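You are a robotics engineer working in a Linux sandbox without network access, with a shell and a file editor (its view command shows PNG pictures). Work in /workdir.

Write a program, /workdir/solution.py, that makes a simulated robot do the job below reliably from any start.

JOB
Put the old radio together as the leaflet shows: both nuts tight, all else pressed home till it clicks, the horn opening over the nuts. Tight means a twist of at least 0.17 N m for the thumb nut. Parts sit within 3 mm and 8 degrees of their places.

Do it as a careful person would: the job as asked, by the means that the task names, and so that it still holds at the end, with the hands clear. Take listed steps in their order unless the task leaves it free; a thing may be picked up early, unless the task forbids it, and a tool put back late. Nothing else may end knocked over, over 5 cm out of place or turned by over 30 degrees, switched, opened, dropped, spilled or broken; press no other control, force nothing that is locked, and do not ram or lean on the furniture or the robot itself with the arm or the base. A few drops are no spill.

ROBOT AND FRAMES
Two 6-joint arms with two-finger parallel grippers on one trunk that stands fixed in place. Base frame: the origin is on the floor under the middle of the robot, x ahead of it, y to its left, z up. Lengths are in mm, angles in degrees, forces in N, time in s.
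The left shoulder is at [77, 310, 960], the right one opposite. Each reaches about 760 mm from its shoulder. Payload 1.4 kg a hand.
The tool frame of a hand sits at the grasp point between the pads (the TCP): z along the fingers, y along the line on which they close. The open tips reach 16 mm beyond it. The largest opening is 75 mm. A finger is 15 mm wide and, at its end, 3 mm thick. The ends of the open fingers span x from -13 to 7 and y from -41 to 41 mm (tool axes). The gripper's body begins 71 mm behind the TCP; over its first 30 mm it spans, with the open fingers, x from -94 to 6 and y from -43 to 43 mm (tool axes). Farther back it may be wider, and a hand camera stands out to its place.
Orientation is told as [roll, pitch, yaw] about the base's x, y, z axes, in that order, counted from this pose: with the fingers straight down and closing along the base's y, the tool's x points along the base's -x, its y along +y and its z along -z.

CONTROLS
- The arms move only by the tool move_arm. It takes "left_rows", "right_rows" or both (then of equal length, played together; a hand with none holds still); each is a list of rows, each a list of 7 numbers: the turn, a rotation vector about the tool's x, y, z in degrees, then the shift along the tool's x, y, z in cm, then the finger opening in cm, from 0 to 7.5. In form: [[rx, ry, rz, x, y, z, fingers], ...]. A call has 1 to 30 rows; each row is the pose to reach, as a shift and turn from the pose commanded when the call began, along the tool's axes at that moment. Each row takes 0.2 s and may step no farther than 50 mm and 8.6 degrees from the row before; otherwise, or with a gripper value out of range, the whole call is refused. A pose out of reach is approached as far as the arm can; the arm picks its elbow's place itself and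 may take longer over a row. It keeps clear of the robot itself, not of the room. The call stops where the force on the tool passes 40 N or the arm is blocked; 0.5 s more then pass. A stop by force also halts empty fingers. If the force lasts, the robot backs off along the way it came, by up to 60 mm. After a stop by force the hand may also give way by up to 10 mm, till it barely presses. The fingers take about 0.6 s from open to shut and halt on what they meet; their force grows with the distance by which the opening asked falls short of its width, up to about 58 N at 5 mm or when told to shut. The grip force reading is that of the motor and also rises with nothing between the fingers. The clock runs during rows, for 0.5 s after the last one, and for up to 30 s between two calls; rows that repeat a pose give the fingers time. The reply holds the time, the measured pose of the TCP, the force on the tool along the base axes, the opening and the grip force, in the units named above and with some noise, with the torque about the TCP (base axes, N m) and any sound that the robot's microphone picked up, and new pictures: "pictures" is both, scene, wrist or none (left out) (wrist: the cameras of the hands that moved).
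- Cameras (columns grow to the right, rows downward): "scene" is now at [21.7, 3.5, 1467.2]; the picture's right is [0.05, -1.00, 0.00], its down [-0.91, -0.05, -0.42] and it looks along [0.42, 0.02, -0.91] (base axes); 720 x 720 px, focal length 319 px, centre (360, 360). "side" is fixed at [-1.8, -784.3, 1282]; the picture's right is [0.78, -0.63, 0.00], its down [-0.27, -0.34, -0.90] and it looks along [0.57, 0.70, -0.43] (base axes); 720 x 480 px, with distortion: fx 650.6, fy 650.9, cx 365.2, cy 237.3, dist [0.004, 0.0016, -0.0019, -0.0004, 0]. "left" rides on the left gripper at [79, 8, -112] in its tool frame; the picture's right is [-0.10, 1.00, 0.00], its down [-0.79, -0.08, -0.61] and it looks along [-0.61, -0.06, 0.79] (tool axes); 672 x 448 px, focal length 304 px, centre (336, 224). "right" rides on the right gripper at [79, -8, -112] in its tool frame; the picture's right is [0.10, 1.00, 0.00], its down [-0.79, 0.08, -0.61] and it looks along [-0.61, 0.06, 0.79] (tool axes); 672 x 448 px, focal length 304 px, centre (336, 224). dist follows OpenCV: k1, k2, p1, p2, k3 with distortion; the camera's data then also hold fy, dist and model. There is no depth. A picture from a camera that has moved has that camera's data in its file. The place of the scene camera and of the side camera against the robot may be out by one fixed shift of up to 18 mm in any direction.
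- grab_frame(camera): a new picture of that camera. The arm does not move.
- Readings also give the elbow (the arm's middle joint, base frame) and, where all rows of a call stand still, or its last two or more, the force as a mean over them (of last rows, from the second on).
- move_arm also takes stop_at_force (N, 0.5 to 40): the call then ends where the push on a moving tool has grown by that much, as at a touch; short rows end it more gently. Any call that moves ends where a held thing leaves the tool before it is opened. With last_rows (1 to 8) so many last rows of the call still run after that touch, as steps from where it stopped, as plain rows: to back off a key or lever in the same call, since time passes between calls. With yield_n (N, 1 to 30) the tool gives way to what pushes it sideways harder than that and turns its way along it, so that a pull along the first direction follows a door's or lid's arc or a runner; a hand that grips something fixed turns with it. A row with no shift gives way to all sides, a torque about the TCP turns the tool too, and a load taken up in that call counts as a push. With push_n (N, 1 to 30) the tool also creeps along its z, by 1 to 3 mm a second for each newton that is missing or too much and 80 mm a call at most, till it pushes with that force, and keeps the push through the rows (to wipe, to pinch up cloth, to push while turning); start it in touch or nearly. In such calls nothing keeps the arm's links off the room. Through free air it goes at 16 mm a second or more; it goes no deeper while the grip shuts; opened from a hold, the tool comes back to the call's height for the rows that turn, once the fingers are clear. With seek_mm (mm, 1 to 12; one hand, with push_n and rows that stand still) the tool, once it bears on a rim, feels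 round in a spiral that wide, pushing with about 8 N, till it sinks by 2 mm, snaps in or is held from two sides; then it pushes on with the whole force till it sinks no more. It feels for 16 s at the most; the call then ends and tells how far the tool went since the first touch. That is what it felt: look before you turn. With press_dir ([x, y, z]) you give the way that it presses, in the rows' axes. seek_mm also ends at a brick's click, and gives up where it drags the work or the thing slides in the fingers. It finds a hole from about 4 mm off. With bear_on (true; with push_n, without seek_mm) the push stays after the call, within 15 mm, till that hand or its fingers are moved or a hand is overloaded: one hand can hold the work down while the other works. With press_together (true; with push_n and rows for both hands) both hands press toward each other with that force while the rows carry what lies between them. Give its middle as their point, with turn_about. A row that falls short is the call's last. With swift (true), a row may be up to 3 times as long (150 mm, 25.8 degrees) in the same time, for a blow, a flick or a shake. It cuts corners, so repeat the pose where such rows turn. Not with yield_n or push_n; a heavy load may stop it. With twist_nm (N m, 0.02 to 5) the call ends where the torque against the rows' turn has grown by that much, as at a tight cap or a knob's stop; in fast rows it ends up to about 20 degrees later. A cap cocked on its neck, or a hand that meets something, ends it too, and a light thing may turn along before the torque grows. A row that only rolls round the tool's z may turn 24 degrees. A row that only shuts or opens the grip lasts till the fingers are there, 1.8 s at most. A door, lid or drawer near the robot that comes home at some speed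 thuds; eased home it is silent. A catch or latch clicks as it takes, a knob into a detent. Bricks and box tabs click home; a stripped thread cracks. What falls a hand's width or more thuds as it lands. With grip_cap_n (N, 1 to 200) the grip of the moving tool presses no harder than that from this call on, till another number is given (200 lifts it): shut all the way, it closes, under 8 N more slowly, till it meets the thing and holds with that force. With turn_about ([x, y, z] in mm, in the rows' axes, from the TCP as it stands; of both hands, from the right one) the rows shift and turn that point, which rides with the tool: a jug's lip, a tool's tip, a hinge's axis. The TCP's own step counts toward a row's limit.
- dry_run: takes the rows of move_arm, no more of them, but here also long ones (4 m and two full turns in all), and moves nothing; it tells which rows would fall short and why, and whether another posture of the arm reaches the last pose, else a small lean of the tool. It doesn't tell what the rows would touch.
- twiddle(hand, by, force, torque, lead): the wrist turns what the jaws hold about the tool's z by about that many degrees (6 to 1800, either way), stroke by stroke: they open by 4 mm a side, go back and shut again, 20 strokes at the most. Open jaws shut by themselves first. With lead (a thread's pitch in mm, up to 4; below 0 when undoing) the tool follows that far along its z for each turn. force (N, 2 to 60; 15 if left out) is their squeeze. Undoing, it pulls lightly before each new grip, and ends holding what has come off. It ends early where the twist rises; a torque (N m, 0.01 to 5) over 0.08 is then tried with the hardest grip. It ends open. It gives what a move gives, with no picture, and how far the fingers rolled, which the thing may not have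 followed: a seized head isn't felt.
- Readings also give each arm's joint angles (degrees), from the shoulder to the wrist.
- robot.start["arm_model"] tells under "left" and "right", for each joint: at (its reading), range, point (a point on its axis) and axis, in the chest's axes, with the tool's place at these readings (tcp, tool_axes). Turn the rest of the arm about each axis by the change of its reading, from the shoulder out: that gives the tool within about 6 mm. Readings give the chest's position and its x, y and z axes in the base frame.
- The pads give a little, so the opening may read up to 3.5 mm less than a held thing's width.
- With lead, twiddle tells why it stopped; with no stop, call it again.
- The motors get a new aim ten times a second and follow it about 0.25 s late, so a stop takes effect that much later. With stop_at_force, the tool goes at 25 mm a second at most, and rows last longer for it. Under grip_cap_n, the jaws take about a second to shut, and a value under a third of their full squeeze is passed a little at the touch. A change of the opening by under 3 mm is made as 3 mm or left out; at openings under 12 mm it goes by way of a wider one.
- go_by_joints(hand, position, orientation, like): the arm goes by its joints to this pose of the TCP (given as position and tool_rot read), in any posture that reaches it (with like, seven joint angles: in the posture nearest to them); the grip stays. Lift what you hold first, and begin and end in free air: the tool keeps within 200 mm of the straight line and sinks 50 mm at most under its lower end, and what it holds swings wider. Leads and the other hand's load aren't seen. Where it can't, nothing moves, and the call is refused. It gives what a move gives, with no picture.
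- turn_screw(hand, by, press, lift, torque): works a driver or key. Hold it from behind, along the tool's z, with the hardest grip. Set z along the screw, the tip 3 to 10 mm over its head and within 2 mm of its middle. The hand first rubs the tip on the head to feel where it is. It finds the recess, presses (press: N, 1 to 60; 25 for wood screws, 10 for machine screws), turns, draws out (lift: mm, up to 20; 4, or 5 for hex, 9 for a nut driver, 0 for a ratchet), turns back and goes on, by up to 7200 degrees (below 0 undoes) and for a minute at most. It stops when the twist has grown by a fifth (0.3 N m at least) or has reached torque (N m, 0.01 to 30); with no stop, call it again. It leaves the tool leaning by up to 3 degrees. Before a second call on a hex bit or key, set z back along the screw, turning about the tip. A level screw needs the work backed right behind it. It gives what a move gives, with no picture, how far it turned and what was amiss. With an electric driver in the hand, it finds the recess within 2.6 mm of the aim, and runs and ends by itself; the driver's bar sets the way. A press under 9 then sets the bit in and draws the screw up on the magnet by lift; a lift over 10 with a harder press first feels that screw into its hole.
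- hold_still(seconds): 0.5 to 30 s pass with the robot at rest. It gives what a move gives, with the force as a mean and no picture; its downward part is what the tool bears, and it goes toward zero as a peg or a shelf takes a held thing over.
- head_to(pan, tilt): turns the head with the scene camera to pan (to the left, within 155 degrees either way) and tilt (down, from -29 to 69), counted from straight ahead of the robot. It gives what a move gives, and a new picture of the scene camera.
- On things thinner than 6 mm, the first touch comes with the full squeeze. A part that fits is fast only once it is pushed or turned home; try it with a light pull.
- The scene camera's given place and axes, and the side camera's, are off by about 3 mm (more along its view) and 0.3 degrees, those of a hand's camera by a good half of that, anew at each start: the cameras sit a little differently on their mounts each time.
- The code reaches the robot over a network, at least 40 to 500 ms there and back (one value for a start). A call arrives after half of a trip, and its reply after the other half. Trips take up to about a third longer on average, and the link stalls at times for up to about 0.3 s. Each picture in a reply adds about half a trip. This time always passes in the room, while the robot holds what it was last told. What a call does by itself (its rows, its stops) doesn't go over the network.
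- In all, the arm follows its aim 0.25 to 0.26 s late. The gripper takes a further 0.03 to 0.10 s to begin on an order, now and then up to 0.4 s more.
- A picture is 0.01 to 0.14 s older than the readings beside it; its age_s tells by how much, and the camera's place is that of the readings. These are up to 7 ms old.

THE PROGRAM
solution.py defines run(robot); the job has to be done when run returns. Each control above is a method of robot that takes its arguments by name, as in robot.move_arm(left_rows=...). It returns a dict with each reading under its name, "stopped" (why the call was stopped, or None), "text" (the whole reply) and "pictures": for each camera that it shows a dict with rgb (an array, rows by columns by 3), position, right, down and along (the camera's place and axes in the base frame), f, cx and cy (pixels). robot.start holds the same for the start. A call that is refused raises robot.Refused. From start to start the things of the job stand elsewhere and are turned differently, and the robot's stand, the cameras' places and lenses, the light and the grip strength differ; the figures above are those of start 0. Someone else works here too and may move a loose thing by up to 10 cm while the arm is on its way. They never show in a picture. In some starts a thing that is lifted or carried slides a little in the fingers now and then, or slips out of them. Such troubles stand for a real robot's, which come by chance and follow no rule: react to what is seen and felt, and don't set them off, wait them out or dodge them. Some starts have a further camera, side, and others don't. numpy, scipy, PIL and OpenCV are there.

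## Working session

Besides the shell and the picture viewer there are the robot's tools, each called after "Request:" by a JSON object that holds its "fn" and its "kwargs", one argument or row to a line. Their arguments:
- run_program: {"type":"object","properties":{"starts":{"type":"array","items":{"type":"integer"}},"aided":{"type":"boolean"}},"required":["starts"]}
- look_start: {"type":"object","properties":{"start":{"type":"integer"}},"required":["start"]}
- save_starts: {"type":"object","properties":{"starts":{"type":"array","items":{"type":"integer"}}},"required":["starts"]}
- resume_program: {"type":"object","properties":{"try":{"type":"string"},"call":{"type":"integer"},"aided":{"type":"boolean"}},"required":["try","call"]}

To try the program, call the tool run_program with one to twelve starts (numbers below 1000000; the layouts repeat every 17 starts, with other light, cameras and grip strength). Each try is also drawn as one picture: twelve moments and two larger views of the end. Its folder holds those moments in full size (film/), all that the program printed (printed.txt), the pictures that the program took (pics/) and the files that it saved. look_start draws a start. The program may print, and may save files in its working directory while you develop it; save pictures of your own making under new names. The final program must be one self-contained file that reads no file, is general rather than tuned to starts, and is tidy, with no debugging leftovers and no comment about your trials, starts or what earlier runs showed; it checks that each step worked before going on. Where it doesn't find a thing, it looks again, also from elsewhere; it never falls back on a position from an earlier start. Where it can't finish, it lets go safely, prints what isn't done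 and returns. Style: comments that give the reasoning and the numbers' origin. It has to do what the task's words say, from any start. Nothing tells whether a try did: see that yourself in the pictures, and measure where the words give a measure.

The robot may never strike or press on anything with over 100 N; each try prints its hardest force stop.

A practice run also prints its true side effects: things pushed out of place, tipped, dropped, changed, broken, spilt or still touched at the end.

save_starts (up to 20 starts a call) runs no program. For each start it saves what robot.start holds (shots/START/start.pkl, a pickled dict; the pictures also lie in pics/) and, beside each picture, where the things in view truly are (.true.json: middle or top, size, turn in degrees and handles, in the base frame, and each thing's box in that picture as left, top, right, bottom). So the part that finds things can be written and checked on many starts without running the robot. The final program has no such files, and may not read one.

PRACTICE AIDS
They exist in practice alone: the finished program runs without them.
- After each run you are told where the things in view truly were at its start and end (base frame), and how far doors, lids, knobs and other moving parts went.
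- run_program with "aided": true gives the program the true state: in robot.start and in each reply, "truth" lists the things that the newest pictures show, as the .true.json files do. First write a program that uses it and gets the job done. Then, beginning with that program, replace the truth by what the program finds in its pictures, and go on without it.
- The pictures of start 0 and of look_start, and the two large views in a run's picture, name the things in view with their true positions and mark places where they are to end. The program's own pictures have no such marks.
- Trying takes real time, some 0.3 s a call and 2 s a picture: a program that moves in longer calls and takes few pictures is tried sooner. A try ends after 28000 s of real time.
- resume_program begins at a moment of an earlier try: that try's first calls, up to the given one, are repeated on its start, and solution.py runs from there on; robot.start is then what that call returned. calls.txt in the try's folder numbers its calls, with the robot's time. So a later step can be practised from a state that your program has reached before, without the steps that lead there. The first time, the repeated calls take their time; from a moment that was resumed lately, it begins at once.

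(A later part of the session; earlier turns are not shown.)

```bash
cd /workdir; sed -n 273,470p runs/015_start0/log.txt | cut -c1-200
```

```text
 648.9 STEP 5 red valve
 658.6 survey #102 cabinet [596.5 -41.5 812.6] [0.  0.  1.4] []
 664.4    look 194
 664.7    loose #103 0.66 0.88 194.09 [471.1 157.3 755.2] z [-0.88, -0.47, -0.0]
 664.9    loose #104 0.66 0.88 196.32 [471.2 157.4 754.9] z [-0.88, -0.47, -0.01]
 665.1    loose #105 0.22 0.70 80.95 [476.4 136.4 760.8] z [-0.96, -0.13, 0.25]
 665.2    loose #106 0.74 0.91 217.74 [471.3 158.4 751.5] z [-0.88, -0.47, -0.02]
 665.3    loose #107 0.91 0.88 352.36 [416.   79.1 760.1] z [0.32, -0.94, 0.09]
 665.5 PLAN red valve R grip 43 at [-7.8  0.  82. ] z [0.94, -0.0, -0.34] cost 7.8 take 3.1 put 4.6 final
 674.1    look 197
 674.3    loose #108 0.92 0.93 336.72 [418.8  80.1 758.9] z [0.32, -0.94, 0.09]
 674.3   take red valve [-0.5  2.5  1.7] [ 0.1 -0.1  0.1]
 676.5   at grip red valve [-1.1 -2.4  0.7] [ 0.5  0.3 -0.1]
 678.0   at grip red valve [ 0.1 -0.6  1.1] [-0.2 -0.1 -0.1]
 679.4   gripped right gap 20.2 red valve 21.60
 683.5    look 202
 683.6    held #109 0.94 313.25 [418.6  81.  791.4] z [0.33, -0.94, 0.1]
 691.7    look 204
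 691.8    held #110 0.87 264.65 [634.1  94.2 826.2] z [-0.01, 0.01, 1.0]
 691.8    socket #111 0.00 [596.5 -41.5 812.6] z [0.0, -0.0, 1.0]
 691.9    socket #112 0.00 [612.6 -70.4 812.6] z [0.0, -0.0, 1.0]
 692.0    socket #113 0.00 [589.4 -56.3 812.6] z [0.0, -0.0, 1.0]
 692.0   SETBACK its place is not to be seen
 701.7    look 207
 701.8    held #114 0.97 323.64 [419.   79.  792.3] z [0.32, -0.94, 0.11]
 705.2   laid right gap 20.1 [-2.   1.4  0.6] [ 0.   0.1 -0.1] [-0.1  0.2  0.4 -0.6  0.2  0. ]
 714.5 survey #115 cabinet [596.5 -41.5 812.6] [0.  0.  1.4] []
 720.0    look 214
 720.2    loose #116 0.67 0.86 198.49 [470.5 157.7 753.7] z [-0.88, -0.47, -0.0]
 720.4    loose #117 0.56 0.86 183.24 [470.5 157.4 755.4] z [-0.88, -0.47, -0.01]
 720.6    loose #118 0.17 0.64 78.58 [476.7 136.  760.7] z [-0.96, -0.15, 0.25]
 720.8    loose #119 0.66 0.89 213.55 [470.7 158.3 751.4] z [-0.88, -0.47, -0.03]
 720.9    loose #120 0.96 0.90 377.02 [411.3  79.1 758.1] z [0.3, -0.95, 0.09]
 721.5 PLAN red valve R grip 56 at [ 8.8 -0.  79.8] z [-0.87, 0.0, -0.5] cost 9.4 take 0.9 put 0.6 spare
 730.1    look 217
 730.3    loose #121 0.93 0.93 230.07 [411.2  82.9 760. ] z [0.31, -0.95, 0.08]
 730.3   take red valve [-3.7 -1.4  0.3] [ 0.1 -0.4 -0.3]
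 731.8   at grip red valve [-1.6 -3.4 -0.5] [ 0.2 -0.1  0.1]
 732.7   at grip red valve [-0.   0.1  0. ] [0.1 0.1 0.1]
 734.1   gripped right gap 20.6 red valve 21.60
 737.2    look 222
 737.4    held #122 0.47 51.35 [410.3  83.8 791.8] z [0.32, -0.94, 0.15]
 737.4    held #123 0.83 60.95 [408.8  90.2 797.7] z [0.31, -0.95, 0.02]
 737.4   slid [ 4.1  1.  -7. ] [ 0.1 -3.9  1.2]
 746.0    look 224
 746.2    held #124 0.83 101.37 [ 405.4 -197.4  775.7] z [0.04, -0.06, 1.0]
 749.3   laid right gap 20.6 [ 3.3  2.5 -1. ] [ 0.1 -0.1 -0.1] [ 0.1  0.1  0.3 -0.2 -0.2  0.1]
 761.3 survey #125 cabinet [596.5 -41.5 812.6] [0.  0.  1.4] []
 766.6    look 231
 766.8    loose #126 0.90 0.97 151.40 [ 409.1 -198.3  748.6] z [0.0, -0.01, 1.0]
 767.2 PLAN red valve L grip 14 at [-2.6  0.  52.1] z [0.64, -0.0, -0.77] cost 1.6 take 0.5 put 1.1 final
 777.5    look 235
 777.7    loose #127 0.96 0.87 294.57 [ 414.6 -205.3  751.8] z [0.01, 0.0, 1.0]
 777.7   take red valve [-8.8  0.9  3.1] [ 1.3 -0.1  0.7]
 780.6   at grip red valve [3.2 1.  0.6] [-0.2  0.4  0.1]
 781.7   at grip red valve [-0.7 -1.2 -0.7] [ 0.3 -0.1  0. ]
 783.1   gripped left gap 31.3 red valve 33.00
 786.8    look 240
 787.0    held #128 0.90 200.96 [ 414.8 -205.1  786.7] z [-0.01, 0.01, 1.0]
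 794.5    look 242
 794.7    held #129 0.84 131.41 [637.9  93.4 829.8] z [-0.03, -0.0, 1.0]
 794.8    socket #130 0.74 [598.2 -40.3 812.8] z [0.01, -0.0, 1.0]
 794.8   line up left gap 31.3 [ 1.  -2.3 14. ] [ 0.  -1.8 -0. ] [1.8 1.2 0.2] [ 0.1  0.3 -0. ]
 802.6    look 244
 802.7    held #131 0.78 133.40 [632.3  96.8 815.4] z [0.05, -0.01, 1.0]
 802.7    held #132 0.25 99.67 [676.8  95.7 820.3] z [-0.76, 0.02, 0.65]
 802.8    socket #133 0.83 [597.8 -41.3 812.9] z [0.01, -0.0, 1.0]
 802.8   line up left gap 31.3 [-4.2  2.2 -0.4] [ 0.3  2.6 -0. ] [1.3 0.3 0.3] [ 0.1  0.3 -0.1]
 809.8    look 246
 809.9    held #134 0.80 105.04 [635.8  95.8 814.2] z [-0.0, -0.01, 1.0]
 810.0    held #135 0.33 82.80 [680.2  94.6 820.4] z [-0.79, 0.02, 0.62]
 810.0    socket #136 0.80 [597.1 -42.4 812.9] z [0.01, -0.0, 1.0]
 810.0   line up left gap 31.3 [-0.2  2.3 -1.6] [ 0.3 -0.4  0. ] [ 0.5 -0.9  0.3] [ 0.   0.3 -0.2]
 810.0   lined up: tilt 41 eye [-134.5    9.9  100.4] gap 31.3
 810.0 STATE lined5 call 246
 818.9     dip [0. 0.] -> [ 0.5  0.8 -5.1] turn [-0.2 -0.2  0.1] F [2.4, 0.3, 6.4] T [0.03, 0.16, -0.04] lag [-0.2  0.5  0.2 -0.3  0.3 -0.1] 
 826.3     dip [1.7 0. ] -> [ 0.5  0.6 -5.8] turn [0.1 0.1 0.2] F [1.4, -0.9, 6.5] T [0.01, 0.17, -0.06] lag [-0.   0.4  0.4 -0.8  0.1 -0.1] 
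 829.5     light [1.7 0. ] -> [ 0.5  1.7 -8.3] turn [-0.  -0.2  0.1] F [-5.6, 2.0, 4.3] T [0.02, 0.03, 0.04] lag [-0.1  0.9 -0.3  1.8 -0.4  0. ] 
 832.8     push (6,) -> [-0.2  1.4  4.3] turn [-0.  -0.1  0.1] F [-6.1, 2.4, 9.3] T [0.0, 0.01, 0.03] lag [-0.1  1.1  0.1  3.2 -0.7  0. ] 
 836.1     push (11,) -> [-1.8  0.5  2.5] turn [ 0.1  0.2 -0. ] F [-1.3, 0.1, 14.2] T [0.05, 0.03, 0.05] lag [ 0.   1.4  0.4  5.8 -1.3 -0. ] 
 839.5     push (16,) -> [-3.6  2.   0.3] turn [ 0.3  0.7 -0. ] F [-3.2, 0.7, 17.1] T [0.03, -0.04, 0.02] lag [-0.   1.7  0.7  8.3 -1.8 -0. ] 
 842.7     push (21,) -> [-7.   1.4 -6.2] turn [ 0.4  1.4 -0.3] F [4.3, -1.9, 17.2] T [0.1, -0.04, 0.01] lag [ 0.   1.8  0.4 11.4 -2.1  0. ] snap
 850.8     push (0,) -> [ 0.7 -0.4  2.5] turn [-0.  -0.1  0. ] F [6.5, -3.7, 4.9] T [0.07, 0.18, 0.0] lag [ 0.   0.   0.4 -0.4 -0.1  0. ] snap
 856.2    look 258
 856.3    socket #137 0.87 [597.5 -42.3 813.6] z [0.0, -0.0, 1.0]
 856.3    seated #138 0.76 [636.1  94.1 801.1] z [0.02, -0.0, 1.0]
 856.3 FITTED red valve rel [-0.1  0.4  2.4] [-0.   0.9 -0. ] truth [([628.0, 96.0, 836.0], -171.0, 1)]
 856.3 STATE done5 call 258
 856.3 RESULT 5 True
 856.3 STEP 6 silver valve
 865.2 survey #139 cabinet [596.5 -41.5 812.6] [0.  0.  1.4] []
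 872.3    look 263
 872.5    loose #140 0.93 0.86 306.83 [588.6 407.1 759.6] z [-0.7, -0.71, 0.1]
 872.7    loose #141 0.45 0.79 110.18 [511.6 400.4 760.6] z [-0.99, -0.11, 0.1]
 872.8    loose #142 0.47 0.80 109.13 [511.4 400.4 760.3] z [-0.99, -0.11, 0.1]
 872.9    loose #143 0.19 0.73 24.39 [474.1 420.2 748.7] z [0.0, 0.0, 1.0]
 873.0    loose #144 0.70 0.80 115.58 [512.5 401.1 752.7] z [-0.98, -0.13, 0.12]
 873.5 PLAN silver valve L grip 56 at [ 8.8 -0.  79.8] z [-0.87, 0.0, -0.5] cost 10.3 take 0.7 put 0.6 spare
 879.3    look 265
 879.5    loose #145 0.67 0.77 87.14 [514.1 402.8 757.3] z [-0.99, -0.14, 0.1]
 879.5   take silver valve [-1.5  0.1  3.8] [-0.7  0.3 -1.2]
 882.1   at grip silver valve [ 0.8 -0.2  0.5] [ 0.1  0.  -0.2]
 883.5   gripped left gap 20.4 silver valve 21.60
 887.3    look 269
 887.4    held #146 0.47 32.57 [512.8 400.1 788.7] z [-0.99, -0.11, 0.11]
 887.5    held #147 0.47 42.07 [511.5 402.6 795.2] z [-0.99, -0.1, 0.03]
 896.7    look 271
 896.9    held #148 0.30 -2.37 [409.7 403.2 784.3] z [0.01, -0.01, 1.0]
 896.9    held #149 0.00 -1.90 [408.4 403.2 785.3] z [-0.12, 0.2, 0.97]
 900.2   laid left gap 20.4 [  6.6 -15.5   5.9] [-0.9 -0.3  0.2] [ 0.   0.1 -0.1 -0.9  0.7 -0.1]
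 911.8 survey #150 cabinet [596.5 -41.5 812.6] [0.  0.  1.4] []
 918.2    look 278
 918.3    loose #151 0.00 0.73 15.51 [408.7 425.4 748.6] z [-0.0, 0.0, 1.0]
 918.5    loose #152 0.11 0.44 -3.08 [399.5 389.5 761. ] z [0.87, 0.48, 0.1]
 918.5    loose #153 0.02 0.77 27.80 [392.8 424.9 748.7] z [-0.0, 0.0, 1.0]
 918.6    loose #154 0.16 0.53 9.84 [368.2 437.6 754.5] z [0.4, -0.22, 0.89]
 927.7 survey #155 cabinet [596.5 -41.5 812.6] [0.  0.  1.4] []
 934.4    look 282
 934.6    loose #156 0.15 0.44 -11.22 [399.6 384.1 761.1] z [0.66, 0.75, 0.09]
 934.7    loose #157 0.13 0.44 -9.26 [397.  386.7 761.2] z [0.84, 0.54, 0.09]
 934.8    loose #158 0.17 0.74 23.80 [406.3 428.3 748.6] z [0.0, 0.0, 1.0]
 934.8    loose #159 0.00 0.66 16.71 [407.  435.5 747.6] z [0.06, -0.17, 0.98]
 944.3 survey #160 cabinet [596.5 -41.5 812.6] [0.  0.  1.4] []
 950.0    look 286
 950.2    loose #161 0.14 0.65 7.59 [401.6 420.6 748.4] z [0.0, -0.0, 1.0]
 950.3    loose #162 0.18 0.49 9.55 [407.8 385.4 761.1] z [-0.1, 0.99, 0.1]
 950.4    loose #163 0.00 0.95 31.84 [403.5 439.2 748.5] z [-0.0, -0.0, 1.0]
 950.4    loose #164 0.16 0.70 21.76 [401.1 415.3 747.6] z [0.03, 0.34, 0.94]
 958.4 survey #165 cabinet [596.5 -41.5 812.6] [0.  0.  1.4] []
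 963.8    look 290
 964.1    loose #166 0.81 0.86 349.34 [469.8 157.9 753. ] z [-0.89, -0.46, 0.0]
 964.2    loose #167 0.04 0.72 17.40 [378.9 112.8 748.7] z [-0.0, -0.0, 1.0]
 964.4    loose #168 0.21 0.54 15.56 [349.5  82.8 761.3] z [0.09, 0.99, 0.09]
 964.4    loose #169 0.04 0.72 23.04 [378.8 112.7 748.6] z [-0.0, -0.0, 1.0]
 964.4    loose #170 0.10 0.65 11.79 [383.1 106.2 745.1] z [-0.06, 0.17, 0.98]
 973.4 survey #171 cabinet [596.5 -41.5 812.6] [0.  0.  1.4] []
 980.1    look 294
 980.3    loose #172 0.53 0.86 224.52 [624.2 182.6 756.1] z [0.65, 0.76, -0.03]
 980.5    loose #173 0.54 0.86 222.48 [624.1 182.6 756.1] z [0.65, 0.76, -0.03]
 980.6    loose #174 0.20 0.70 60.97 [617.1 190.2 761.7] z [0.78, 0.57, 0.24]
 980.7    loose #175 0.70 0.92 251.16 [624.7 184.2 745. ] z [0.65, 0.76, 0.05]
 980.8    loose #176 0.39 0.79 62.61 [674.2 265.7 760.6] z [-0.78, 0.62, 0.1]
 981.0    loose #177 0.31 0.77 64.70 [674.  265.3 760.7] z [-0.75, 0.65, 0.1]
 981.0    loose #178 0.12 0.80 64.76 [659.6 300.6 748.7] z [0.0, 0.01, 1.0]
 981.1    loose #179 0.32 0.77 60.71 [674.3 272.3 747.3] z [-0.76, 0.56, 0.32]
 981.3    loose #180 0.04 0.51 13.14 [716.6 121.  761. ] z [-0.11, 0.99, 0.1]
 981.4    loose #181 0.12 0.55 25.88 [713.3  88.  761.2] z [-0.07, 0.99, 0.09]
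 981.5    loose #182 0.06 0.69 19.21 [679.4 163.  748.6] z [0.0, 0.0, 1.0]
 981.6    loose #183 0.08 0.57 8.83 [721.1  84.  749.9] z [-0.15, 0.98, 0.14]
 981.6   SETBACK it is not to be found
 981.6 RESULT 6 False
 981.6 STEP 7 gold valve
 990.3 survey #184 cabinet [596.5 -41.5 812.6] [0.  0.  1.4] []
 995.8    look 298
 996.0    loose #185 0.74 0.83 354.60 [473.7 246.8 747.6] z [-0.01, 0.01, 1.0]
 996.2    loose #186 0.74 0.86 370.99 [473.5 246.7 747.1] z [-0.01, 0.01, 1.0]
 996.3    loose #187 0.55 0.89 446.18 [468.  253.6 718.9] z [0.04, -0.32, 0.95]
 996.5    loose #188 0.69 0.62 41.43 [664.9 272.5 760.5] z [-0.78, 0.61, 0.1]
 996.6    loose #189 0.59 0.59 43.53 [677.8 277.1 761.3] z [-0.91, 0.4, 0.09]
 996.7    loose #190 0.19 0.80 21.59 [649.8 322.  748.5] z [0.0, -0.0, 1.0]
 996.7    loose #191 0.73 0.58 49.70 [666.4 271.2 761.4] z [-0.79, 0.62, -0.03]
 996.9    loose #192 0.95 0.88 362.28 [590.6 410.3 758.2] z [-0.69, -0.72, 0.1]
 997.6 PLAN gold valve L grip 56 at [ 8.8 -0.  79.8] z [-0.87, 0.0, -0.5] cost 9.5 take 0.8 put 0.6 spare
1003.8    look 300
1003.9    loose #193 0.93 0.87 274.46 [593.  410.8 758.9] z [-0.69, -0.72, 0.09]
1003.9   take gold valve [-1.7 -1.4  1. ] [ 0.1 -0.6 -0. ]
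1005.3   at grip gold valve [0.6 0.7 1.2] [-0.1  0.2 -0. ]
1006.6   gripped left gap 20.4 gold valve 21.60
1009.8    look 304
1009.9    held #194 0.95 137.79 [596.7 410.5 794.7] z [-0.7, -0.71, 0.09]
1022.4    look 307
1022.6    held #195 0.74 121.08 [447.3  41.4 782. ] z [-0.02, -0.03, 1.0]
1022.7    held #196 0.71 130.36 [446.7  42.  775.2] z [0.04, 0.01, 1.0]
1025.8   laid left gap 20.4 [19.1 -1.3 -5.2] [ 0.1 -1.1  0.3] [ 0.   0.2  0.5 -0.4 -1.3  0.3]
1041.1 survey #197 cabinet [596.5 -41.5 812.6] [0.  0.  1.4] []
1047.7    look 315
1047.9    loose #198 0.69 0.84 135.54 [453.   39.4 748.4] z [0.0, -0.01, 1.0]
1048.0    loose #199 0.25 0.56 117.96 [519.2  58.9 760.7] z [-0.94, -0.33, 0.09]
1048.1    loose #200 0.71 0.85 137.09 [453.1  39.6 748.2] z [0.0, -0.01, 1.0]
1048.1    loose #201 0.82 0.89 146.87 [453.2  40.9 737.1] z [-0.0, -0.04, 1.0]
1048.4 PLAN gold valve R grip 14 at [-2.6  0.  52.1] z [0.64, -0.0, -0.77] cost 1.8 take 0.5 put 1.3 final
1057.7    look 318
1057.8    loose #202 0.93 0.85 324.38 [456.7  39.3 749. ] z [-0.01, -0.0, 1.0]
1057.8   take gold valve [-2.6  1.2  1.4] [ 0.5 -0.6  0.5]
1059.9   at grip gold valve [ 2.7 -1.6  1. ] [ 0.2  0.  -0.4]
1061.5   at grip gold valve [-0.8 -0.2 -1.1] [ 0.3 -0.1  0.1]
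1063.8   gripped right gap 31.3 gold valve 33.00
1067.3    look 323
1067.4    held #203 0.77 186.81 [456.1  39.4 782.1] z [-0.02, 0.01, 1.0]
1067.5    held #204 0.40 159.66 [499.6  24.6 783.4] z [-0.75, 0.25, 0.62]
1076.8    look 325
1076.9    held #205 0.75 116.54 [641.2 -26.3 830.3] z [-0.03, -0.0, 1.0]
1077.0    held #206 0.00 75.99 [689.7   1.5 861.3] z [-0.83, -0.48, 0.27]
1077.0    socket #207 0.73 [598.7 -41.8 813.7] z [-0.0, -0.0, 1.0]
1077.0   line up right gap 31.3 [ 0.5 -0.7 13.5] [-0.7 -1.2  0. ] [ 2.2 -0.3  1.1] [ 0.2 -0.1 -0.2]
1086.7    look 327
1086.8    held #208 0.80 107.32 [635.6 -29.3 816.3] z [0.06, 0.04, 1.0]
1086.9    socket #209 0.78 [599.  -41.7 813.9] z [0.0, -0.0, 1.0]
```

View /workdir/runs/015_start0/film.png

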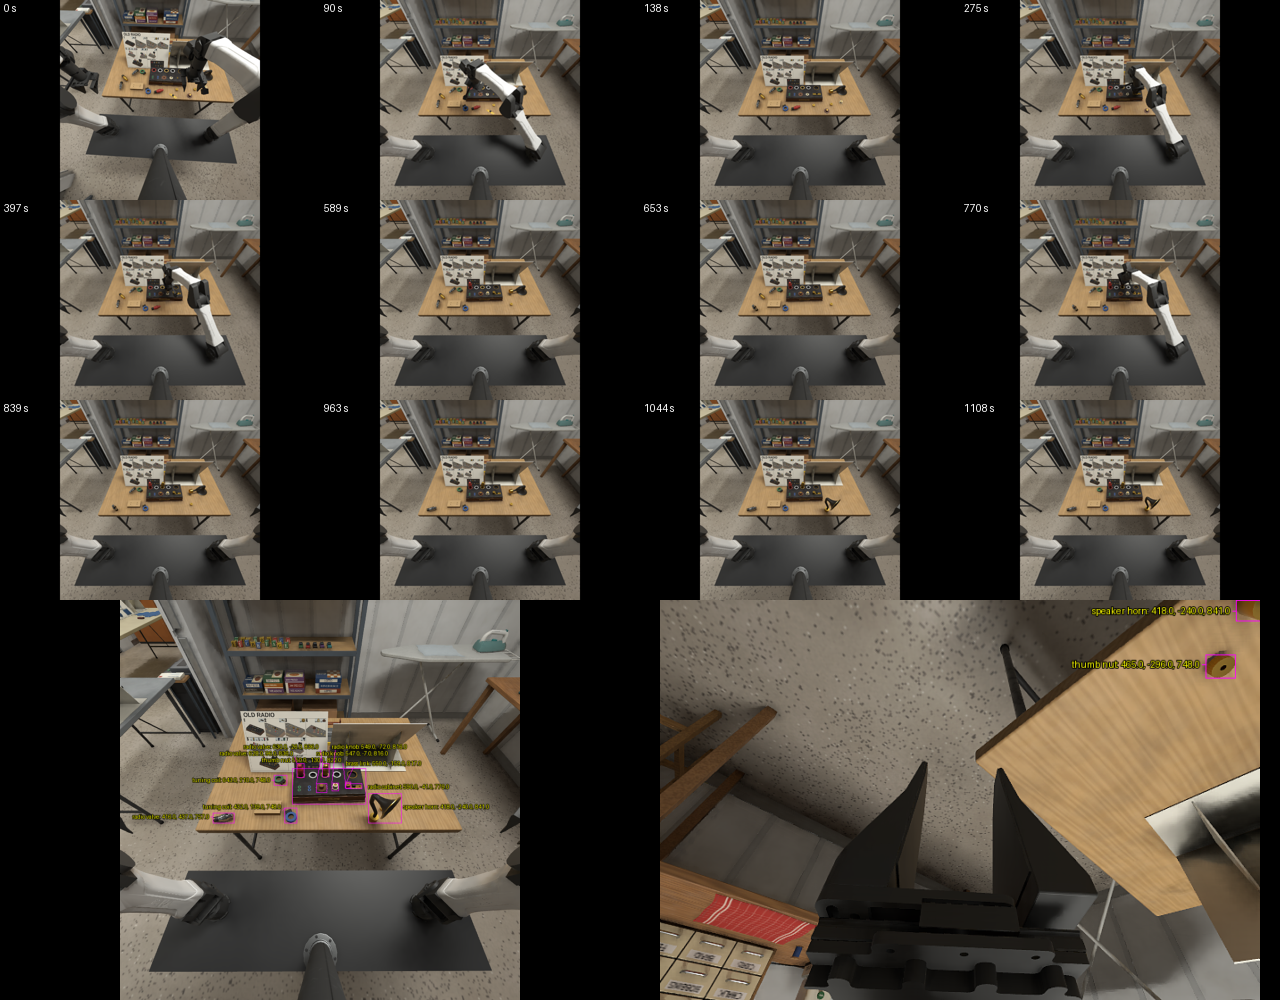

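```bash
cd /workdir; cat dev/mont.py; python dev/mont.py v/a.png 4 1 0 - $(for n in 141 144 145 146 147 148 149 151 152 154 157 163; do ls runs/015_start0/o/0${n}_*; done)
```

```text
import sys,cv2,numpy as np
# usage: mont.py out cols scale rot180 crop(x0,y0,x1,y1|-) files...
out,cols,sc,rot,crop=sys.argv[1],int(sys.argv[2]),float(sys.argv[3]),int(sys.argv[4]),sys.argv[5]
ims=[]
for f in sys.argv[6:]:
    im=cv2.imread(f)
    if crop!='-':
        x0,y0,x1,y1=map(int,crop.split(','));im=im[y0:y1,x0:x1]
    if rot: im=im[::-1,::-1]
    im=cv2.resize(im,None,fx=sc,fy=sc,interpolation=cv2.INTER_CUBIC if sc>1 else cv2.INTER_AREA)
    cv2.putText(im,f.split('/')[-1][:-4],(3,12),0,0.45,(0,255,255),1)
    ims.append(im)
H=max(i.shape[0] for i in ims);W=max(i.shape[1] for i in ims)
ims=[cv2.copyMakeBorder(i,0,H-i.shape[0],0,W-i.shape[1],0) for i in ims]
while len(ims)%cols: ims.append(ims[0]*0)
cv2.imwrite(out,np.vstack([np.hstack(ims[i:i+cols]) for i in range(0,len(ims),cols)]))
```

View /workdir/v/a.png

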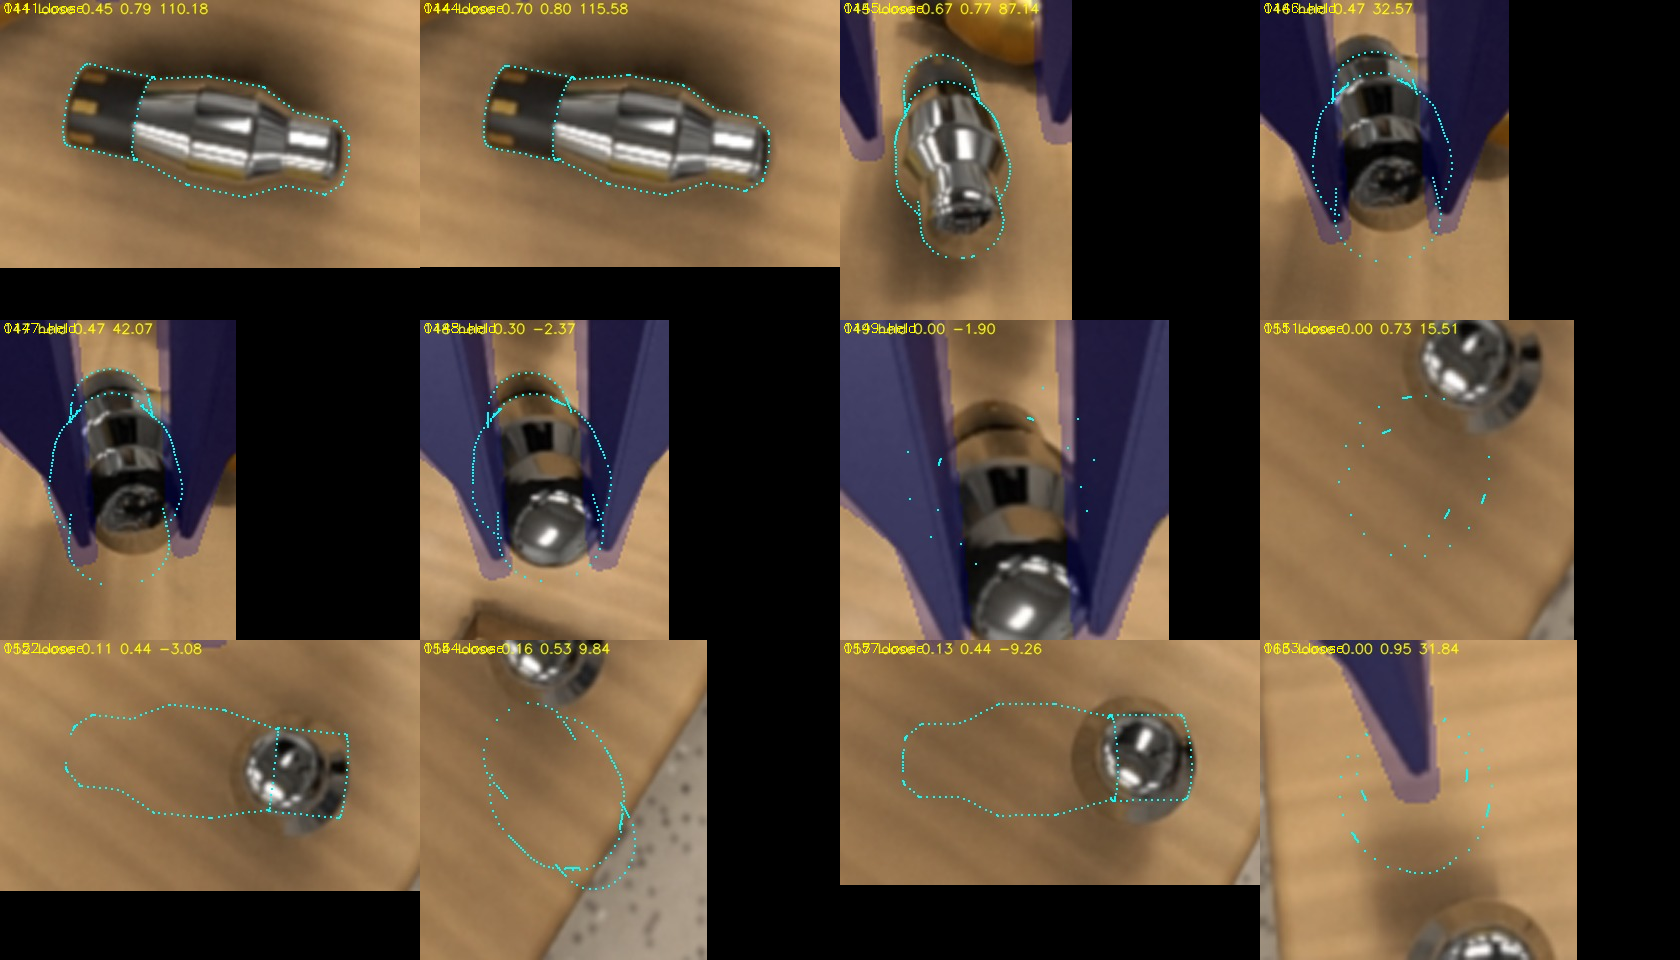

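```bash
cd /workdir; sed -n 242,308p runs/015_start8/log.txt | cut -c1-210
```

```text
 551.5 STEP 5 red valve
 560.7 survey #92 cabinet [536.6  10.8 818.1] [ 0.  -0.   0.9] ['thumb nut']
 566.9    look 167
 567.0    loose #93 0.79 0.88 385.91 [414.4 297.2 753.2] z [-0.0, -0.0, 1.0]
 567.2    loose #94 0.99 0.94 386.04 [390.2 472.7 765.3] z [0.67, -0.74, 0.1]
 567.3 PLAN red valve L grip 12 at [-3.5  0.  51. ] z [0.87, -0.0, -0.5] cost 4.1 take 1.6 put 2.6 final
 571.1    look 169
 571.3    loose #95 0.97 0.94 383.78 [390.9 472.1 763.8] z [0.67, -0.73, 0.1]
 571.3   take red valve [-1.4  0.3  0.9] [ 0.3 -0.1 -0. ]
 574.0   at grip red valve [ 0.4 -0.4  0.8] [-0.1  0.4 -0.1]
 575.9   gripped left gap 31.4 red valve 33.00
 580.1    look 173
 580.2    held #96 0.92 277.24 [390.9 472.6 800.8] z [0.66, -0.74, 0.1]
 590.0    look 175
 590.2    held #97 0.84 187.16 [573.4 150.2 827.3] z [0.01, -0.02, 1.0]
 590.2    socket #98 0.77 [535.9   8.8 817.3] z [-0.0, 0.0, 1.0]
 590.2   line up left gap 31.4 [-6.4 -1.1  7. ] [-0.5  1.2  0. ] [-0.8 -2.  -0.8] [-0.1 -0.2 -0.1]
 599.0    look 177
 599.1    held #99 0.77 188.50 [576.3 144.6 820.6] z [0.0, 0.0, 1.0]
 599.2    held #100 0.50 186.69 [574.9 151.4 819.4] z [0.11, -0.51, 0.85]
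 599.3    socket #101 0.77 [536.3   9.  818.6] z [-0.0, 0.0, 1.0]
 599.3   line up left gap 31.4 [-0.3 -0.5 -0.9] [-0.2 -0.  -0. ] [-0.3 -1.7  0.5] [-0.1 -0.1 -0.2]
 599.3   lined up: tilt 61 eye [-28.5 136.2  55.5] gap 31.4
 599.3 STATE lined5 call 177
 608.1     dip [0. 0.] -> [ 0.5 -1.1 -4.7] turn [-0.6 -0.3 -0.1] F [-0.9, 0.1, 5.3] T [0.07, 0.09, 0.01] lag [-0.1  0.5  0.1  0.2  0.8  0.2] 
 616.6     dip [1.7 0. ] -> [ 0.4 -2.1 -5.1] turn [-0.7 -0.1 -0.1] F [-2.0, 1.3, 4.1] T [0.1, 0.11, 0.03] lag [-0.2  0.5  0.  -0.   0.9  0.1] 
 626.5     dip [-1.7  0. ] -> [ 0.7 -1.1 -4.5] turn [-0.9 -0.7 -0.3] F [2.5, 1.3, 3.3] T [0.06, 0.05, -0.04] lag [-0.   0.4  0.1  0.7  1.1  0.1] 
 635.2     dip [0.9 1.5] -> [ 0.4 -1.9 -5.3] turn [-0.8 -0.  -0.2] F [-2.9, 1.2, 6.2] T [0.12, 0.07, 0.03] lag [-0.   0.5 -0.2  0.2  1.   0.3] 
 642.8    look 183
 642.9    held #102 0.77 185.87 [576.1 144.4 821.3] z [-0.0, 0.01, 1.0]
 643.0    held #103 0.43 185.04 [574.8 151.1 819. ] z [0.11, -0.51, 0.86]
 643.0    socket #104 0.80 [535.9   9.3 818.4] z [-0.0, 0.0, 1.0]
 643.0   line up left gap 31.4 [ 0.1 -0.6  0.1] [ 0.1 -0.3  0. ] [-0.8 -1.4  0.3] [-0.1 -0.1 -0.4]
 643.0   lined up: tilt 61 eye [-28.1 136.2  56.1] gap 31.4
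 650.7     dip [-0.9 -1.5] -> [ 0.7 -1.5 -4.2] turn [-0.5 -0.4  0.1] F [-0.7, 0.5, 3.6] T [0.02, 0.09, 0.01] lag [0.  0.3 0.5 0.2 0.5 0.4] 
 658.8     dip [-0.8  1.5] -> [ 3.8 -0.8 -2.3] turn [-0.7 -0.6 -0.3] F [-2.2, 1.6, 5.5] T [0.15, 0.08, 0.03] lag [-0.   0.3  0.8 -0.1  0.9  0.1] 
 666.0     dip [ 0.9 -1.5] -> [ 0.7 -2.2 -4.8] turn [-0.3 -0.3  0.2] F [3.0, 1.3, 3.9] T [0.13, 0.07, 0.04] lag [0.  0.5 0.3 0.2 0.3 0.4] 
 675.5     dip [2.5 1.4] -> [ 0.5 -3.1 -5.3] turn [-0.7  0.5  0.4] F [-2.3, 1.8, 6.3] T [0.18, 0.15, -0.02] lag [-0.   0.7 -0.4  0.5  0.6  1.2] 
 682.7    look 189
 682.9    held #105 0.80 200.18 [577.  144.7 821.6] z [0.0, 0.01, 1.0]
 683.0    socket #106 0.82 [536.3   9.6 818.8] z [-0.0, 0.0, 1.0]
 683.0   line up left gap 31.4 [ 0.2 -0.1  0. ] [-0.3 -0.2 -0. ] [-0.4 -1.2  0.7] [-0.1 -0.1 -0.4]
 683.0   lined up: tilt 60 eye [-27.  136.4  56.6] gap 31.4
 691.3     dip [-2.5 -1.5] -> [-1.3 -0.2 -2.7] turn [-0.8 -0.6  0.4] F [-4.1, 2.4, 6.2] T [0.2, 0.17, 0.03] lag [-0.   1.1 -0.8  1.5  0.7  1. ] 
 698.9     dip [0.  2.9] -> [ 4.7 -0.3 -2.4] turn [-0.6 -1.1  0. ] F [0.1, 1.7, 5.7] T [0.15, 0.06, 0.07] lag [-0.   1.  -0.6  1.3  0.7  0.4] 
 706.6     dip [-0.  -2.9] -> [-0.  -3.1 -4.5] turn [-0.5 -0.8  0.5] F [-0.2, 1.2, 3.3] T [-0.04, 0.09, 0.02] lag [ 0.1  0.9 -0.8  2.   0.3  1.1] 
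 713.6     dip [-2.5  1.4] -> [ 2.1  1.5 -2.4] turn [-0.5 -0.9  0. ] F [-5.8, 0.9, 6.2] T [0.17, 0.03, 0.04] lag [ 0.   0.9 -0.2  0.8  0.5  0.3] 
 719.6    look 195
 719.7    held #107 0.83 179.28 [576.1 145.4 821.2] z [0.0, -0.0, 1.0]
 719.8    socket #108 0.77 [535.8   9.6 818.8] z [0.0, 0.0, 1.0]
 719.8   line up left gap 31.4 [-0.8 -0.6 -0.4] [0.1 0.4 0. ] [-0.9 -1.2  0.7] [-0.1  0.  -0.5]
 719.8   lined up: tilt 60 eye [-28.7 136.3  56.8] gap 31.4
 726.5     dip [ 2.5 -1.5] -> [ 0.  -2.6 -5.3] turn [ 0.   0.1 -0.2] F [-1.1, 0.2, 4.8] T [0.15, 0.06, 0.02] lag [-0.   0.3  0.8 -1.2  0.3 -0.4] 
 732.4     dip [3.4 0. ] -> [ 0.2 -2.9 -5.5] turn [-0.2  0.3 -0.1] F [-4.0, 2.6, 5.2] T [0.17, 0.1, 0.03] lag [-0.1  0.5  0.3 -0.8  0.5 -0.1] 
 740.7     dip [-3.4  0. ] -> [ 1.   2.1 -2.7] turn [-0.5 -0.5 -0. ] F [-2.6, 1.5, 5.3] T [0.2, 0.11, 0.02] lag [-0.1  0.4  0.7 -0.2  0.7  0.1] 
 747.8     dip [1.7 2.9] -> [ 5.4 -1.2 -2.5] turn [-0.5 -0.9 -0.2] F [-4.2, 0.5, 5.8] T [0.15, 0.05, 0.01] lag [-0.   0.8  0.1  0.3  0.7 -0.1] 
 754.5    look 201
 754.7    held #109 0.82 191.56 [576.6 146.  821.3] z [0.0, -0.0, 1.0]
 754.7    socket #110 0.80 [536.    9.2 818.7] z [-0.0, 0.0, 1.0]
 754.7   line up left gap 31.4 [-1.4  0.2 -0.1] [-0.2  0.3  0. ] [-0.7 -1.5  0.6] [-0.1 -0.  -0.4]
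 754.7   lined up: tilt 60 eye [-27.8 137.3  56.5] gap 31.4
 761.1     dip [-1.7 -2.9] -> [ 0.6 -1.5 -4.1] turn [-0.5 -1.1 -0.2] F [0.5, -0.3, 3.0] T [-0.03, 0.12, 0.0] lag [-0.   0.4  0.2  0.9  0.6  0. ] 
 768.6     dip [-1.7  2.9] -> [ 3.9  1.1 -2.5] turn [-0.8 -0.9 -0.1] F [-3.2, 0.5, 6.0] T [0.25, 0.1, 0.04] lag [-0.1  0.8 -0.1  0.9  0.9  0.4] 
 774.7     dip [ 1.7 -2.9] -> [ 0.3 -3.2 -4.9] turn [-0.3 -0.8 -0.1] F [-1.0, 2.4, 4.3] T [0.15, 0.09, 0.03] lag [-0.1  0.6 -0.   0.4  0.5 -0.1] 
 774.7   SETBACK it did not find its hole
 785.5    look 207
 785.6    held #111 0.91 274.61 [386.8 471.8 801.7] z [0.67, -0.74, 0.09]
```

```bash
cd /workdir; sed -n 547,700p runs/015_start0/log.txt | grep -v "look " | cut -c1-160
```

```text
1252.6 STEP 9 green coil
1262.8 survey #257 cabinet [596.5 -41.5 812.6] [0.  0.  1.4] []
1269.0    loose #258 0.56 0.81 100.88 [673.8 266.6 760.2] z [-0.84, 0.53, 0.1]
1269.1    loose #259 0.59 0.82 104.70 [673.9 266.6 760.2] z [-0.84, 0.53, 0.09]
1269.2    loose #260 0.08 0.69 22.90 [611.9 289.2 748.6] z [0.01, 0.0, 1.0]
1269.3    loose #261 0.54 0.82 110.31 [674.9 268.3 750.2] z [-0.84, 0.51, 0.18]
1269.5    loose #262 0.66 0.77 327.90 [623.  181.3 754.1] z [0.65, 0.76, -0.03]
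1269.7    loose #263 0.64 0.76 307.83 [623.  181.3 755.5] z [0.64, 0.77, -0.02]
1269.8    loose #264 0.24 0.49 77.20 [614.  192.1 761. ] z [0.89, 0.38, 0.26]
1269.9    loose #265 0.59 0.79 338.96 [623.6 180.8 749.2] z [0.65, 0.76, -0.03]
1270.4 PLAN silver valve L grip 56 at [ 8.8 -0.  79.8] z [-0.87, 0.0, -0.5] cost 10.4 take 0.7 put 0.6 spare
1277.1    loose #266 0.57 0.74 79.56 [675.3 263.9 759.6] z [-0.84, 0.54, 0.1]
1277.1   take silver valve [-2.3 -0.9  1.5] [0.1 0.1 0.5]
1278.9   at grip silver valve [ 2.1 -1.   1.7] [-0.   0.2 -0.3]
1280.0   at grip silver valve [0.7 0.6 0.5] [-0.1  0.   0.3]
1281.4   gripped left gap 20.6 silver valve 21.60
1284.8    held #267 0.39 24.04 [675.2 267.1 792.4] z [-0.86, 0.51, 0.08]
1284.9    held #268 0.05 23.70 [655.  275.4 757.1] z [-0.64, 0.42, 0.64]
1288.8   call 379 STOPPED stopped in row 9 (left hand): the held thing left the tool; the commanded pose is now the measured one
1288.8   SETBACK the arm was stopped on its way
1295.9 survey #269 cabinet [596.5 -41.5 812.6] [0.  0.  1.4] []
1302.0    loose #270 0.68 0.85 352.72 [623.8 181.5 753.3] z [0.65, 0.76, -0.03]
1302.2    loose #271 0.65 0.82 309.50 [623.6 181.5 755.1] z [0.64, 0.77, -0.02]
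1302.3    loose #272 0.32 0.61 78.61 [621.5 185.9 761.4] z [0.39, 0.89, 0.25]
1302.5    loose #273 0.71 0.88 353.90 [624.  181.8 747.8] z [0.65, 0.76, 0.02]
1303.0 PLAN silver valve L grip 76 at [ 9.1 -0.  12.2] z [-0.94, 0.0, -0.34] cost 11.4 take 1.1 put 1.0 spare
1310.2    loose #274 0.66 0.82 141.73 [572.8 267.6 757.3] z [-0.78, 0.62, 0.1]
1310.2   take silver valve [-1.3 -1.5  4.4] [0.7 0.2 1.5]
1312.3   at grip silver valve [-0.3  0.1  1.1] [-0.2  0.  -0.4]
1313.2   gripped left gap 24.4 silver valve 25.60
1316.4    held #275 0.36 105.08 [574.5 266.3 791.6] z [-0.78, 0.63, 0.03]
1316.4    held #276 0.64 114.41 [572.5 267.4 793.9] z [-0.77, 0.63, 0.1]
1325.8    held #277 0.59 54.21 [398.7 481.7 798.2] z [0.21, -0.98, 0.06]
1325.8    held #278 0.87 63.96 [399.1 481.3 798.6] z [0.21, -0.98, 0.08]
1325.8   slid [ 3.2 -0.6  0.9] [ 0.2 -0.7 -5.3]
1329.8   laid left gap 24.4 [-3.7 -5.6  2.8] [-0.4  0.3 -0. ] [ 0.1 -0.1  0.6 -0.7 -0.1  0.3]
1339.3 survey #279 cabinet [596.5 -41.5 812.6] [0.  0.  1.4] []
1345.7    loose #280 0.66 0.87 372.93 [623.9 181.6 752.7] z [0.65, 0.76, -0.03]
1345.8    loose #281 0.68 0.85 331.34 [623.7 181.5 755.2] z [0.64, 0.77, -0.02]
1345.9    loose #282 0.37 0.58 72.16 [619.9 189.5 760.7] z [0.46, 0.85, 0.26]
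1346.0    loose #283 0.67 0.89 365.94 [624.  181.8 749.8] z [0.65, 0.76, -0.0]
1346.1   SETBACK no hand can take it as it lies
1346.1 RESULT 9 False
1346.1 STEP 10 blue coil
1353.0 survey #284 cabinet [596.5 -41.5 812.6] [0.  0.  1.4] []
1357.0    loose #285 0.12 0.39 -17.17 [418.5 127.5 761. ] z [0.67, 0.74, 0.09]
1357.2    loose #286 0.10 0.50 15.39 [438.2 218.2 760.9] z [0.23, -0.97, 0.09]
1357.2    loose #287 0.12 0.86 36.90 [436.2 176.6 748.7] z [-0.0, 0.0, 1.0]
1357.3    loose #288 0.19 0.78 34.57 [425.1 177.7 746.3] z [0.19, 0.01, 0.98]
1357.5    loose #289 0.60 0.41 34.00 [473.2 245.6 747.4] z [-0.01, 0.0, 1.0]
1357.6    loose #290 0.29 0.47 66.09 [497.4 220.3 748.8] z [0.0, 0.0, 1.0]
1357.7    loose #291 0.01 0.42 100.08 [514.5 190.  755.4] z [-0.41, 0.86, 0.3]
1357.9    loose #292 0.73 0.60 136.12 [470.  157.7 752. ] z [-0.89, -0.46, -0.0]
1358.0    loose #293 0.49 0.59 106.11 [470.2 158.7 755.8] z [-0.88, -0.47, -0.02]
1358.2    loose #294 0.30 0.44 39.89 [458.9 181.5 761.1] z [-0.74, -0.63, 0.25]
1358.3    loose #295 0.77 0.61 137.26 [470.  157.5 748.3] z [-0.89, -0.45, 0.06]
1358.4   SETBACK no hand can take it as it lies
1358.4 RESULT 10 False
1358.4 STEP 11 horn
1366.7 survey #296 cabinet [596.5 -41.5 812.6] [0.  0.  1.4] []
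1373.4    loose #297 0.65 0.82 852.94 [ 599.1 -301.2  793.3] z [0.23, -0.97, 0.01]
1373.6    loose #298 0.65 0.82 856.01 [ 599.1 -301.1  793.2] z [0.23, -0.97, 0.01]
1373.7    loose #299 0.21 0.49 3.30 [ 632.9 -411.9  748.6] z [-0.01, -0.02, 1.0]
1373.9    loose #300 0.19 0.56 201.80 [ 596.9 -297.8  766.3] z [0.32, -0.94, 0.09]
1374.0    loose #301 0.16 0.54 207.63 [ 599.9 -297.2  767.2] z [0.13, -0.99, 0.08]
1374.1    loose #302 0.67 0.84 845.11 [ 599.2 -300.4  787.1] z [0.22, -0.97, 0.03]
1378.2 PLAN horn R grip 354 at [-39.2   3.1 125.1] z [0.24, 0.91, -0.34] cost 19.2 take 3.8 put 1.7 spare
1386.9    loose #303 0.57 0.78 776.19 [ 605.2 -296.6  790. ] z [0.2, -0.98, 0.01]
1386.9   take horn [-1.5  1.4  5.6] [-0.2  1.4  0.1]
1389.1   at grip horn [-1.1  4.8  0. ] [-0.5  0.1  0.6]
1390.2   at grip horn [ 0.5 -1.1 -0.6] [ 0.  -0.  -0.3]
1391.2   gripped right gap 18.3 horn 19.30
1394.1    held #304 0.28 485.06 [ 598.1 -298.4  817.4] z [0.22, -0.97, 0.02]
1394.2    held #305 0.62 776.00 [ 603.4 -296.5  824.8] z [0.19, -0.98, -0.02]
1394.2   slid [-6.2  0.7 -1. ] [ 0.6  1.4 -0.3]
1404.3    held #306 0.50 296.26 [ 411.4 -235.3  776.9] z [-0.03, -0.03, 1.0]
1404.4    held #307 0.59 314.44 [ 411.2 -235.8  776.2] z [-0.02, -0.03, 1.0]
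1407.7   laid right gap 18.1 [ -2.7 -16.5  -1.3] [-0.8  0.1  0.5] [ 0.   0.3 -0.  -0.4  0.5  0.2]
1420.8 survey #308 cabinet [596.5 -41.5 812.6] [0.  0.  1.4] ['thumb nut']
1427.3    loose #309 0.00 0.00 -0.00 [ 417.  -256.8  748.6] z [-0.0, 0.0, 1.0]
1427.3    loose #310 0.00 0.00 -0.00 [ 416.9 -256.8  748.6] z [-0.0, 0.0, 1.0]
1427.4    loose #311 0.00 0.00 -0.00 [ 416.9 -256.8  765.6] z [0.0, -0.0, -1.0]
1427.4    loose #312 0.00 0.00 -0.00 [ 408.4 -256.4  760.9] z [1.0, -0.04, 0.0]
1427.5    loose #313 0.00 0.00 -0.00 [ 416.7 -256.8  765.6] z [0.0, -0.0, -1.0]
1427.6    loose #314 0.58 0.65 289.24 [ 409.  -242.2  747.8] z [0.01, 0.02, 1.0]
1427.8    loose #315 0.20 0.50 18.58 [ 475.7 -169.9  793.3] z [-0.76, -0.65, 0.01]
1427.9    loose #316 0.62 0.65 317.60 [ 409.1 -241.7  747.1] z [0.01, 0.01, 1.0]
1428.1    loose #317 0.16 0.35 -78.46 [ 357.7 -149.2  768.1] z [0.06, -1.0, 0.07]
1428.3    loose #318 0.23 0.35 -78.38 [ 468.5 -205.4  769.5] z [-0.84, -0.54, 0.06]
1428.3    loose #319 0.71 0.70 356.46 [ 395.7 -229.3  737.7] z [0.09, -0.08, 0.99]
1428.4 PLAN horn R grip 544 at [-16.3   0.5 150.5] z [-0.5, -0.61, -0.61] cost 7.6 take 4.0 put 3.7 final
1435.7    loose #320 0.50 0.30 20.75 [ 408.2 -240.6  748.1] z [0.0, 0.01, 1.0]
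1435.7   SETBACK it is not where it was
1444.1 survey #321 cabinet [596.5 -41.5 812.6] [0.  0.  1.4] ['thumb nut']
1451.3    loose #322 0.00 0.00 -0.00 [ 414.1 -248.6  748.6] z [-0.0, 0.0, 1.0]
1451.3    loose #323 0.00 0.00 -0.00 [ 414.  -248.6  748.6] z [-0.0, 0.0, 1.0]
1451.4    loose #324 0.00 0.00 -0.00 [ 414.  -248.6  765.6] z [0.0, -0.0, -1.0]
1451.5    loose #325 0.00 0.00 -0.00 [ 405.5 -248.3  760.9] z [1.0, -0.04, 0.0]
1451.5    loose #326 0.00 0.00 -0.00 [ 413.9 -248.6  765.6] z [0.0, -0.0, -1.0]
1451.6    loose #327 0.57 0.67 308.21 [ 406.6 -248.   747.4] z [0.02, 0.04, 1.0]
1451.8    loose #328 0.18 0.50 -19.35 [ 475.3 -173.7  794.2] z [-0.76, -0.65, -0.0]
1451.9    loose #329 0.49 0.66 302.81 [ 408.  -239.2  747.8] z [0.02, -0.01, 1.0]
1452.1    loose #330 0.17 0.36 -49.54 [ 365.7 -160.6  768.5] z [-0.03, -1.0, 0.07]
1452.3    loose #331 0.16 0.33 -55.91 [ 443.6 -188.3  767.5] z [-0.69, -0.72, 0.07]
1452.4    loose #332 0.54 0.69 352.04 [ 392.5 -227.4  736. ] z [0.1, -0.1, 0.99]
1456.1 PLAN horn R grip 544 at [-16.3   0.5 150.5] z [-0.5, -0.61, -0.61] cost 10.9 take 5.8 put 3.7 final
1464.7    loose #333 0.51 0.77 688.73 [ 408.3 -241.6  747.6] z [0.0, 0.02, 1.0]
1464.7   take horn [-0.8  2.1  1.4] [-0.5 -1.9 -0. ]
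1467.4   at grip horn [-0.8 -0.5 -0.2] [ 0.2 -0.  -0.2]
1469.1   gripped right gap 28.1 horn 24.50
1470.7   SETBACK the fingers did not close on it as they should
1481.4 survey #334 cabinet [596.5 -41.5 812.6] [0.  0.  1.4] ['thumb nut']
1488.9    loose #335 0.00 0.00 -0.00 [ 411.3 -240.5  748.6] z [-0.0, 0.0, 1.0]
1489.0    loose #336 0.00 0.00 -0.00 [ 411.2 -240.5  748.6] z [-0.0, 0.0, 1.0]
1489.0    loose #337 0.00 0.00 -0.00 [ 411.2 -240.5  765.6] z [0.0, -0.0, -1.0]
1489.1    loose #338 0.00 0.00 -0.00 [ 402.7 -240.2  760.9] z [1.0, -0.04, 0.0]
1489.2    loose #339 0.00 0.00 -0.00 [ 411.  -240.5  765.6] z [0.0, -0.0, -1.0]
1489.3    loose #340 0.54 0.69 315.75 [ 410.2 -246.   746.8] z [0.02, 0.03, 1.0]
1489.5    loose #341 0.18 0.52 20.79 [ 496.9 -187.6  793.6] z [-0.82, -0.57, 0.01]
1489.6    loose #342 0.55 0.66 314.97 [ 411.5 -241.   747.5] z [0.01, 0.0, 1.0]
1489.8    loose #343 0.15 0.34 -85.77 [ 415.5 -187.1  767.3] z [-0.35, -0.93, 0.08]
1490.0    loose #344 0.13 0.36 -101.60 [ 477.1 -218.   769.5] z [-0.86, -0.5, 0.06]
1490.1    loose #345 0.70 0.71 364.72 [ 403.7 -233.4  740.7] z [0.06, -0.05, 1.0]
1494.0 PLAN horn R grip 544 at [-16.3   0.5 150.5] z [-0.5, -0.61, -0.61] cost 14.3 take 7.6 put 3.7 final
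1503.8    loose #346 0.47 0.72 600.91 [ 411.  -241.5  748. ] z [0.01, 0.01, 1.0]
1503.8   take horn [-0.6  2.5  0.6] [-0.3 -1.4  0. ]
1506.4   at grip horn [-0.9 -0.7 -0.9] [ 0.3 -0.1 -0.1]
1508.2   gripped right gap 28.1 horn 24.50
1510.0   SETBACK the fingers did not close on it as they should
1510.0 RESULT 11 False
1520.7 survey #347 cabinet [596.5 -41.5 812.6] [0.  0.  1.4] []
```

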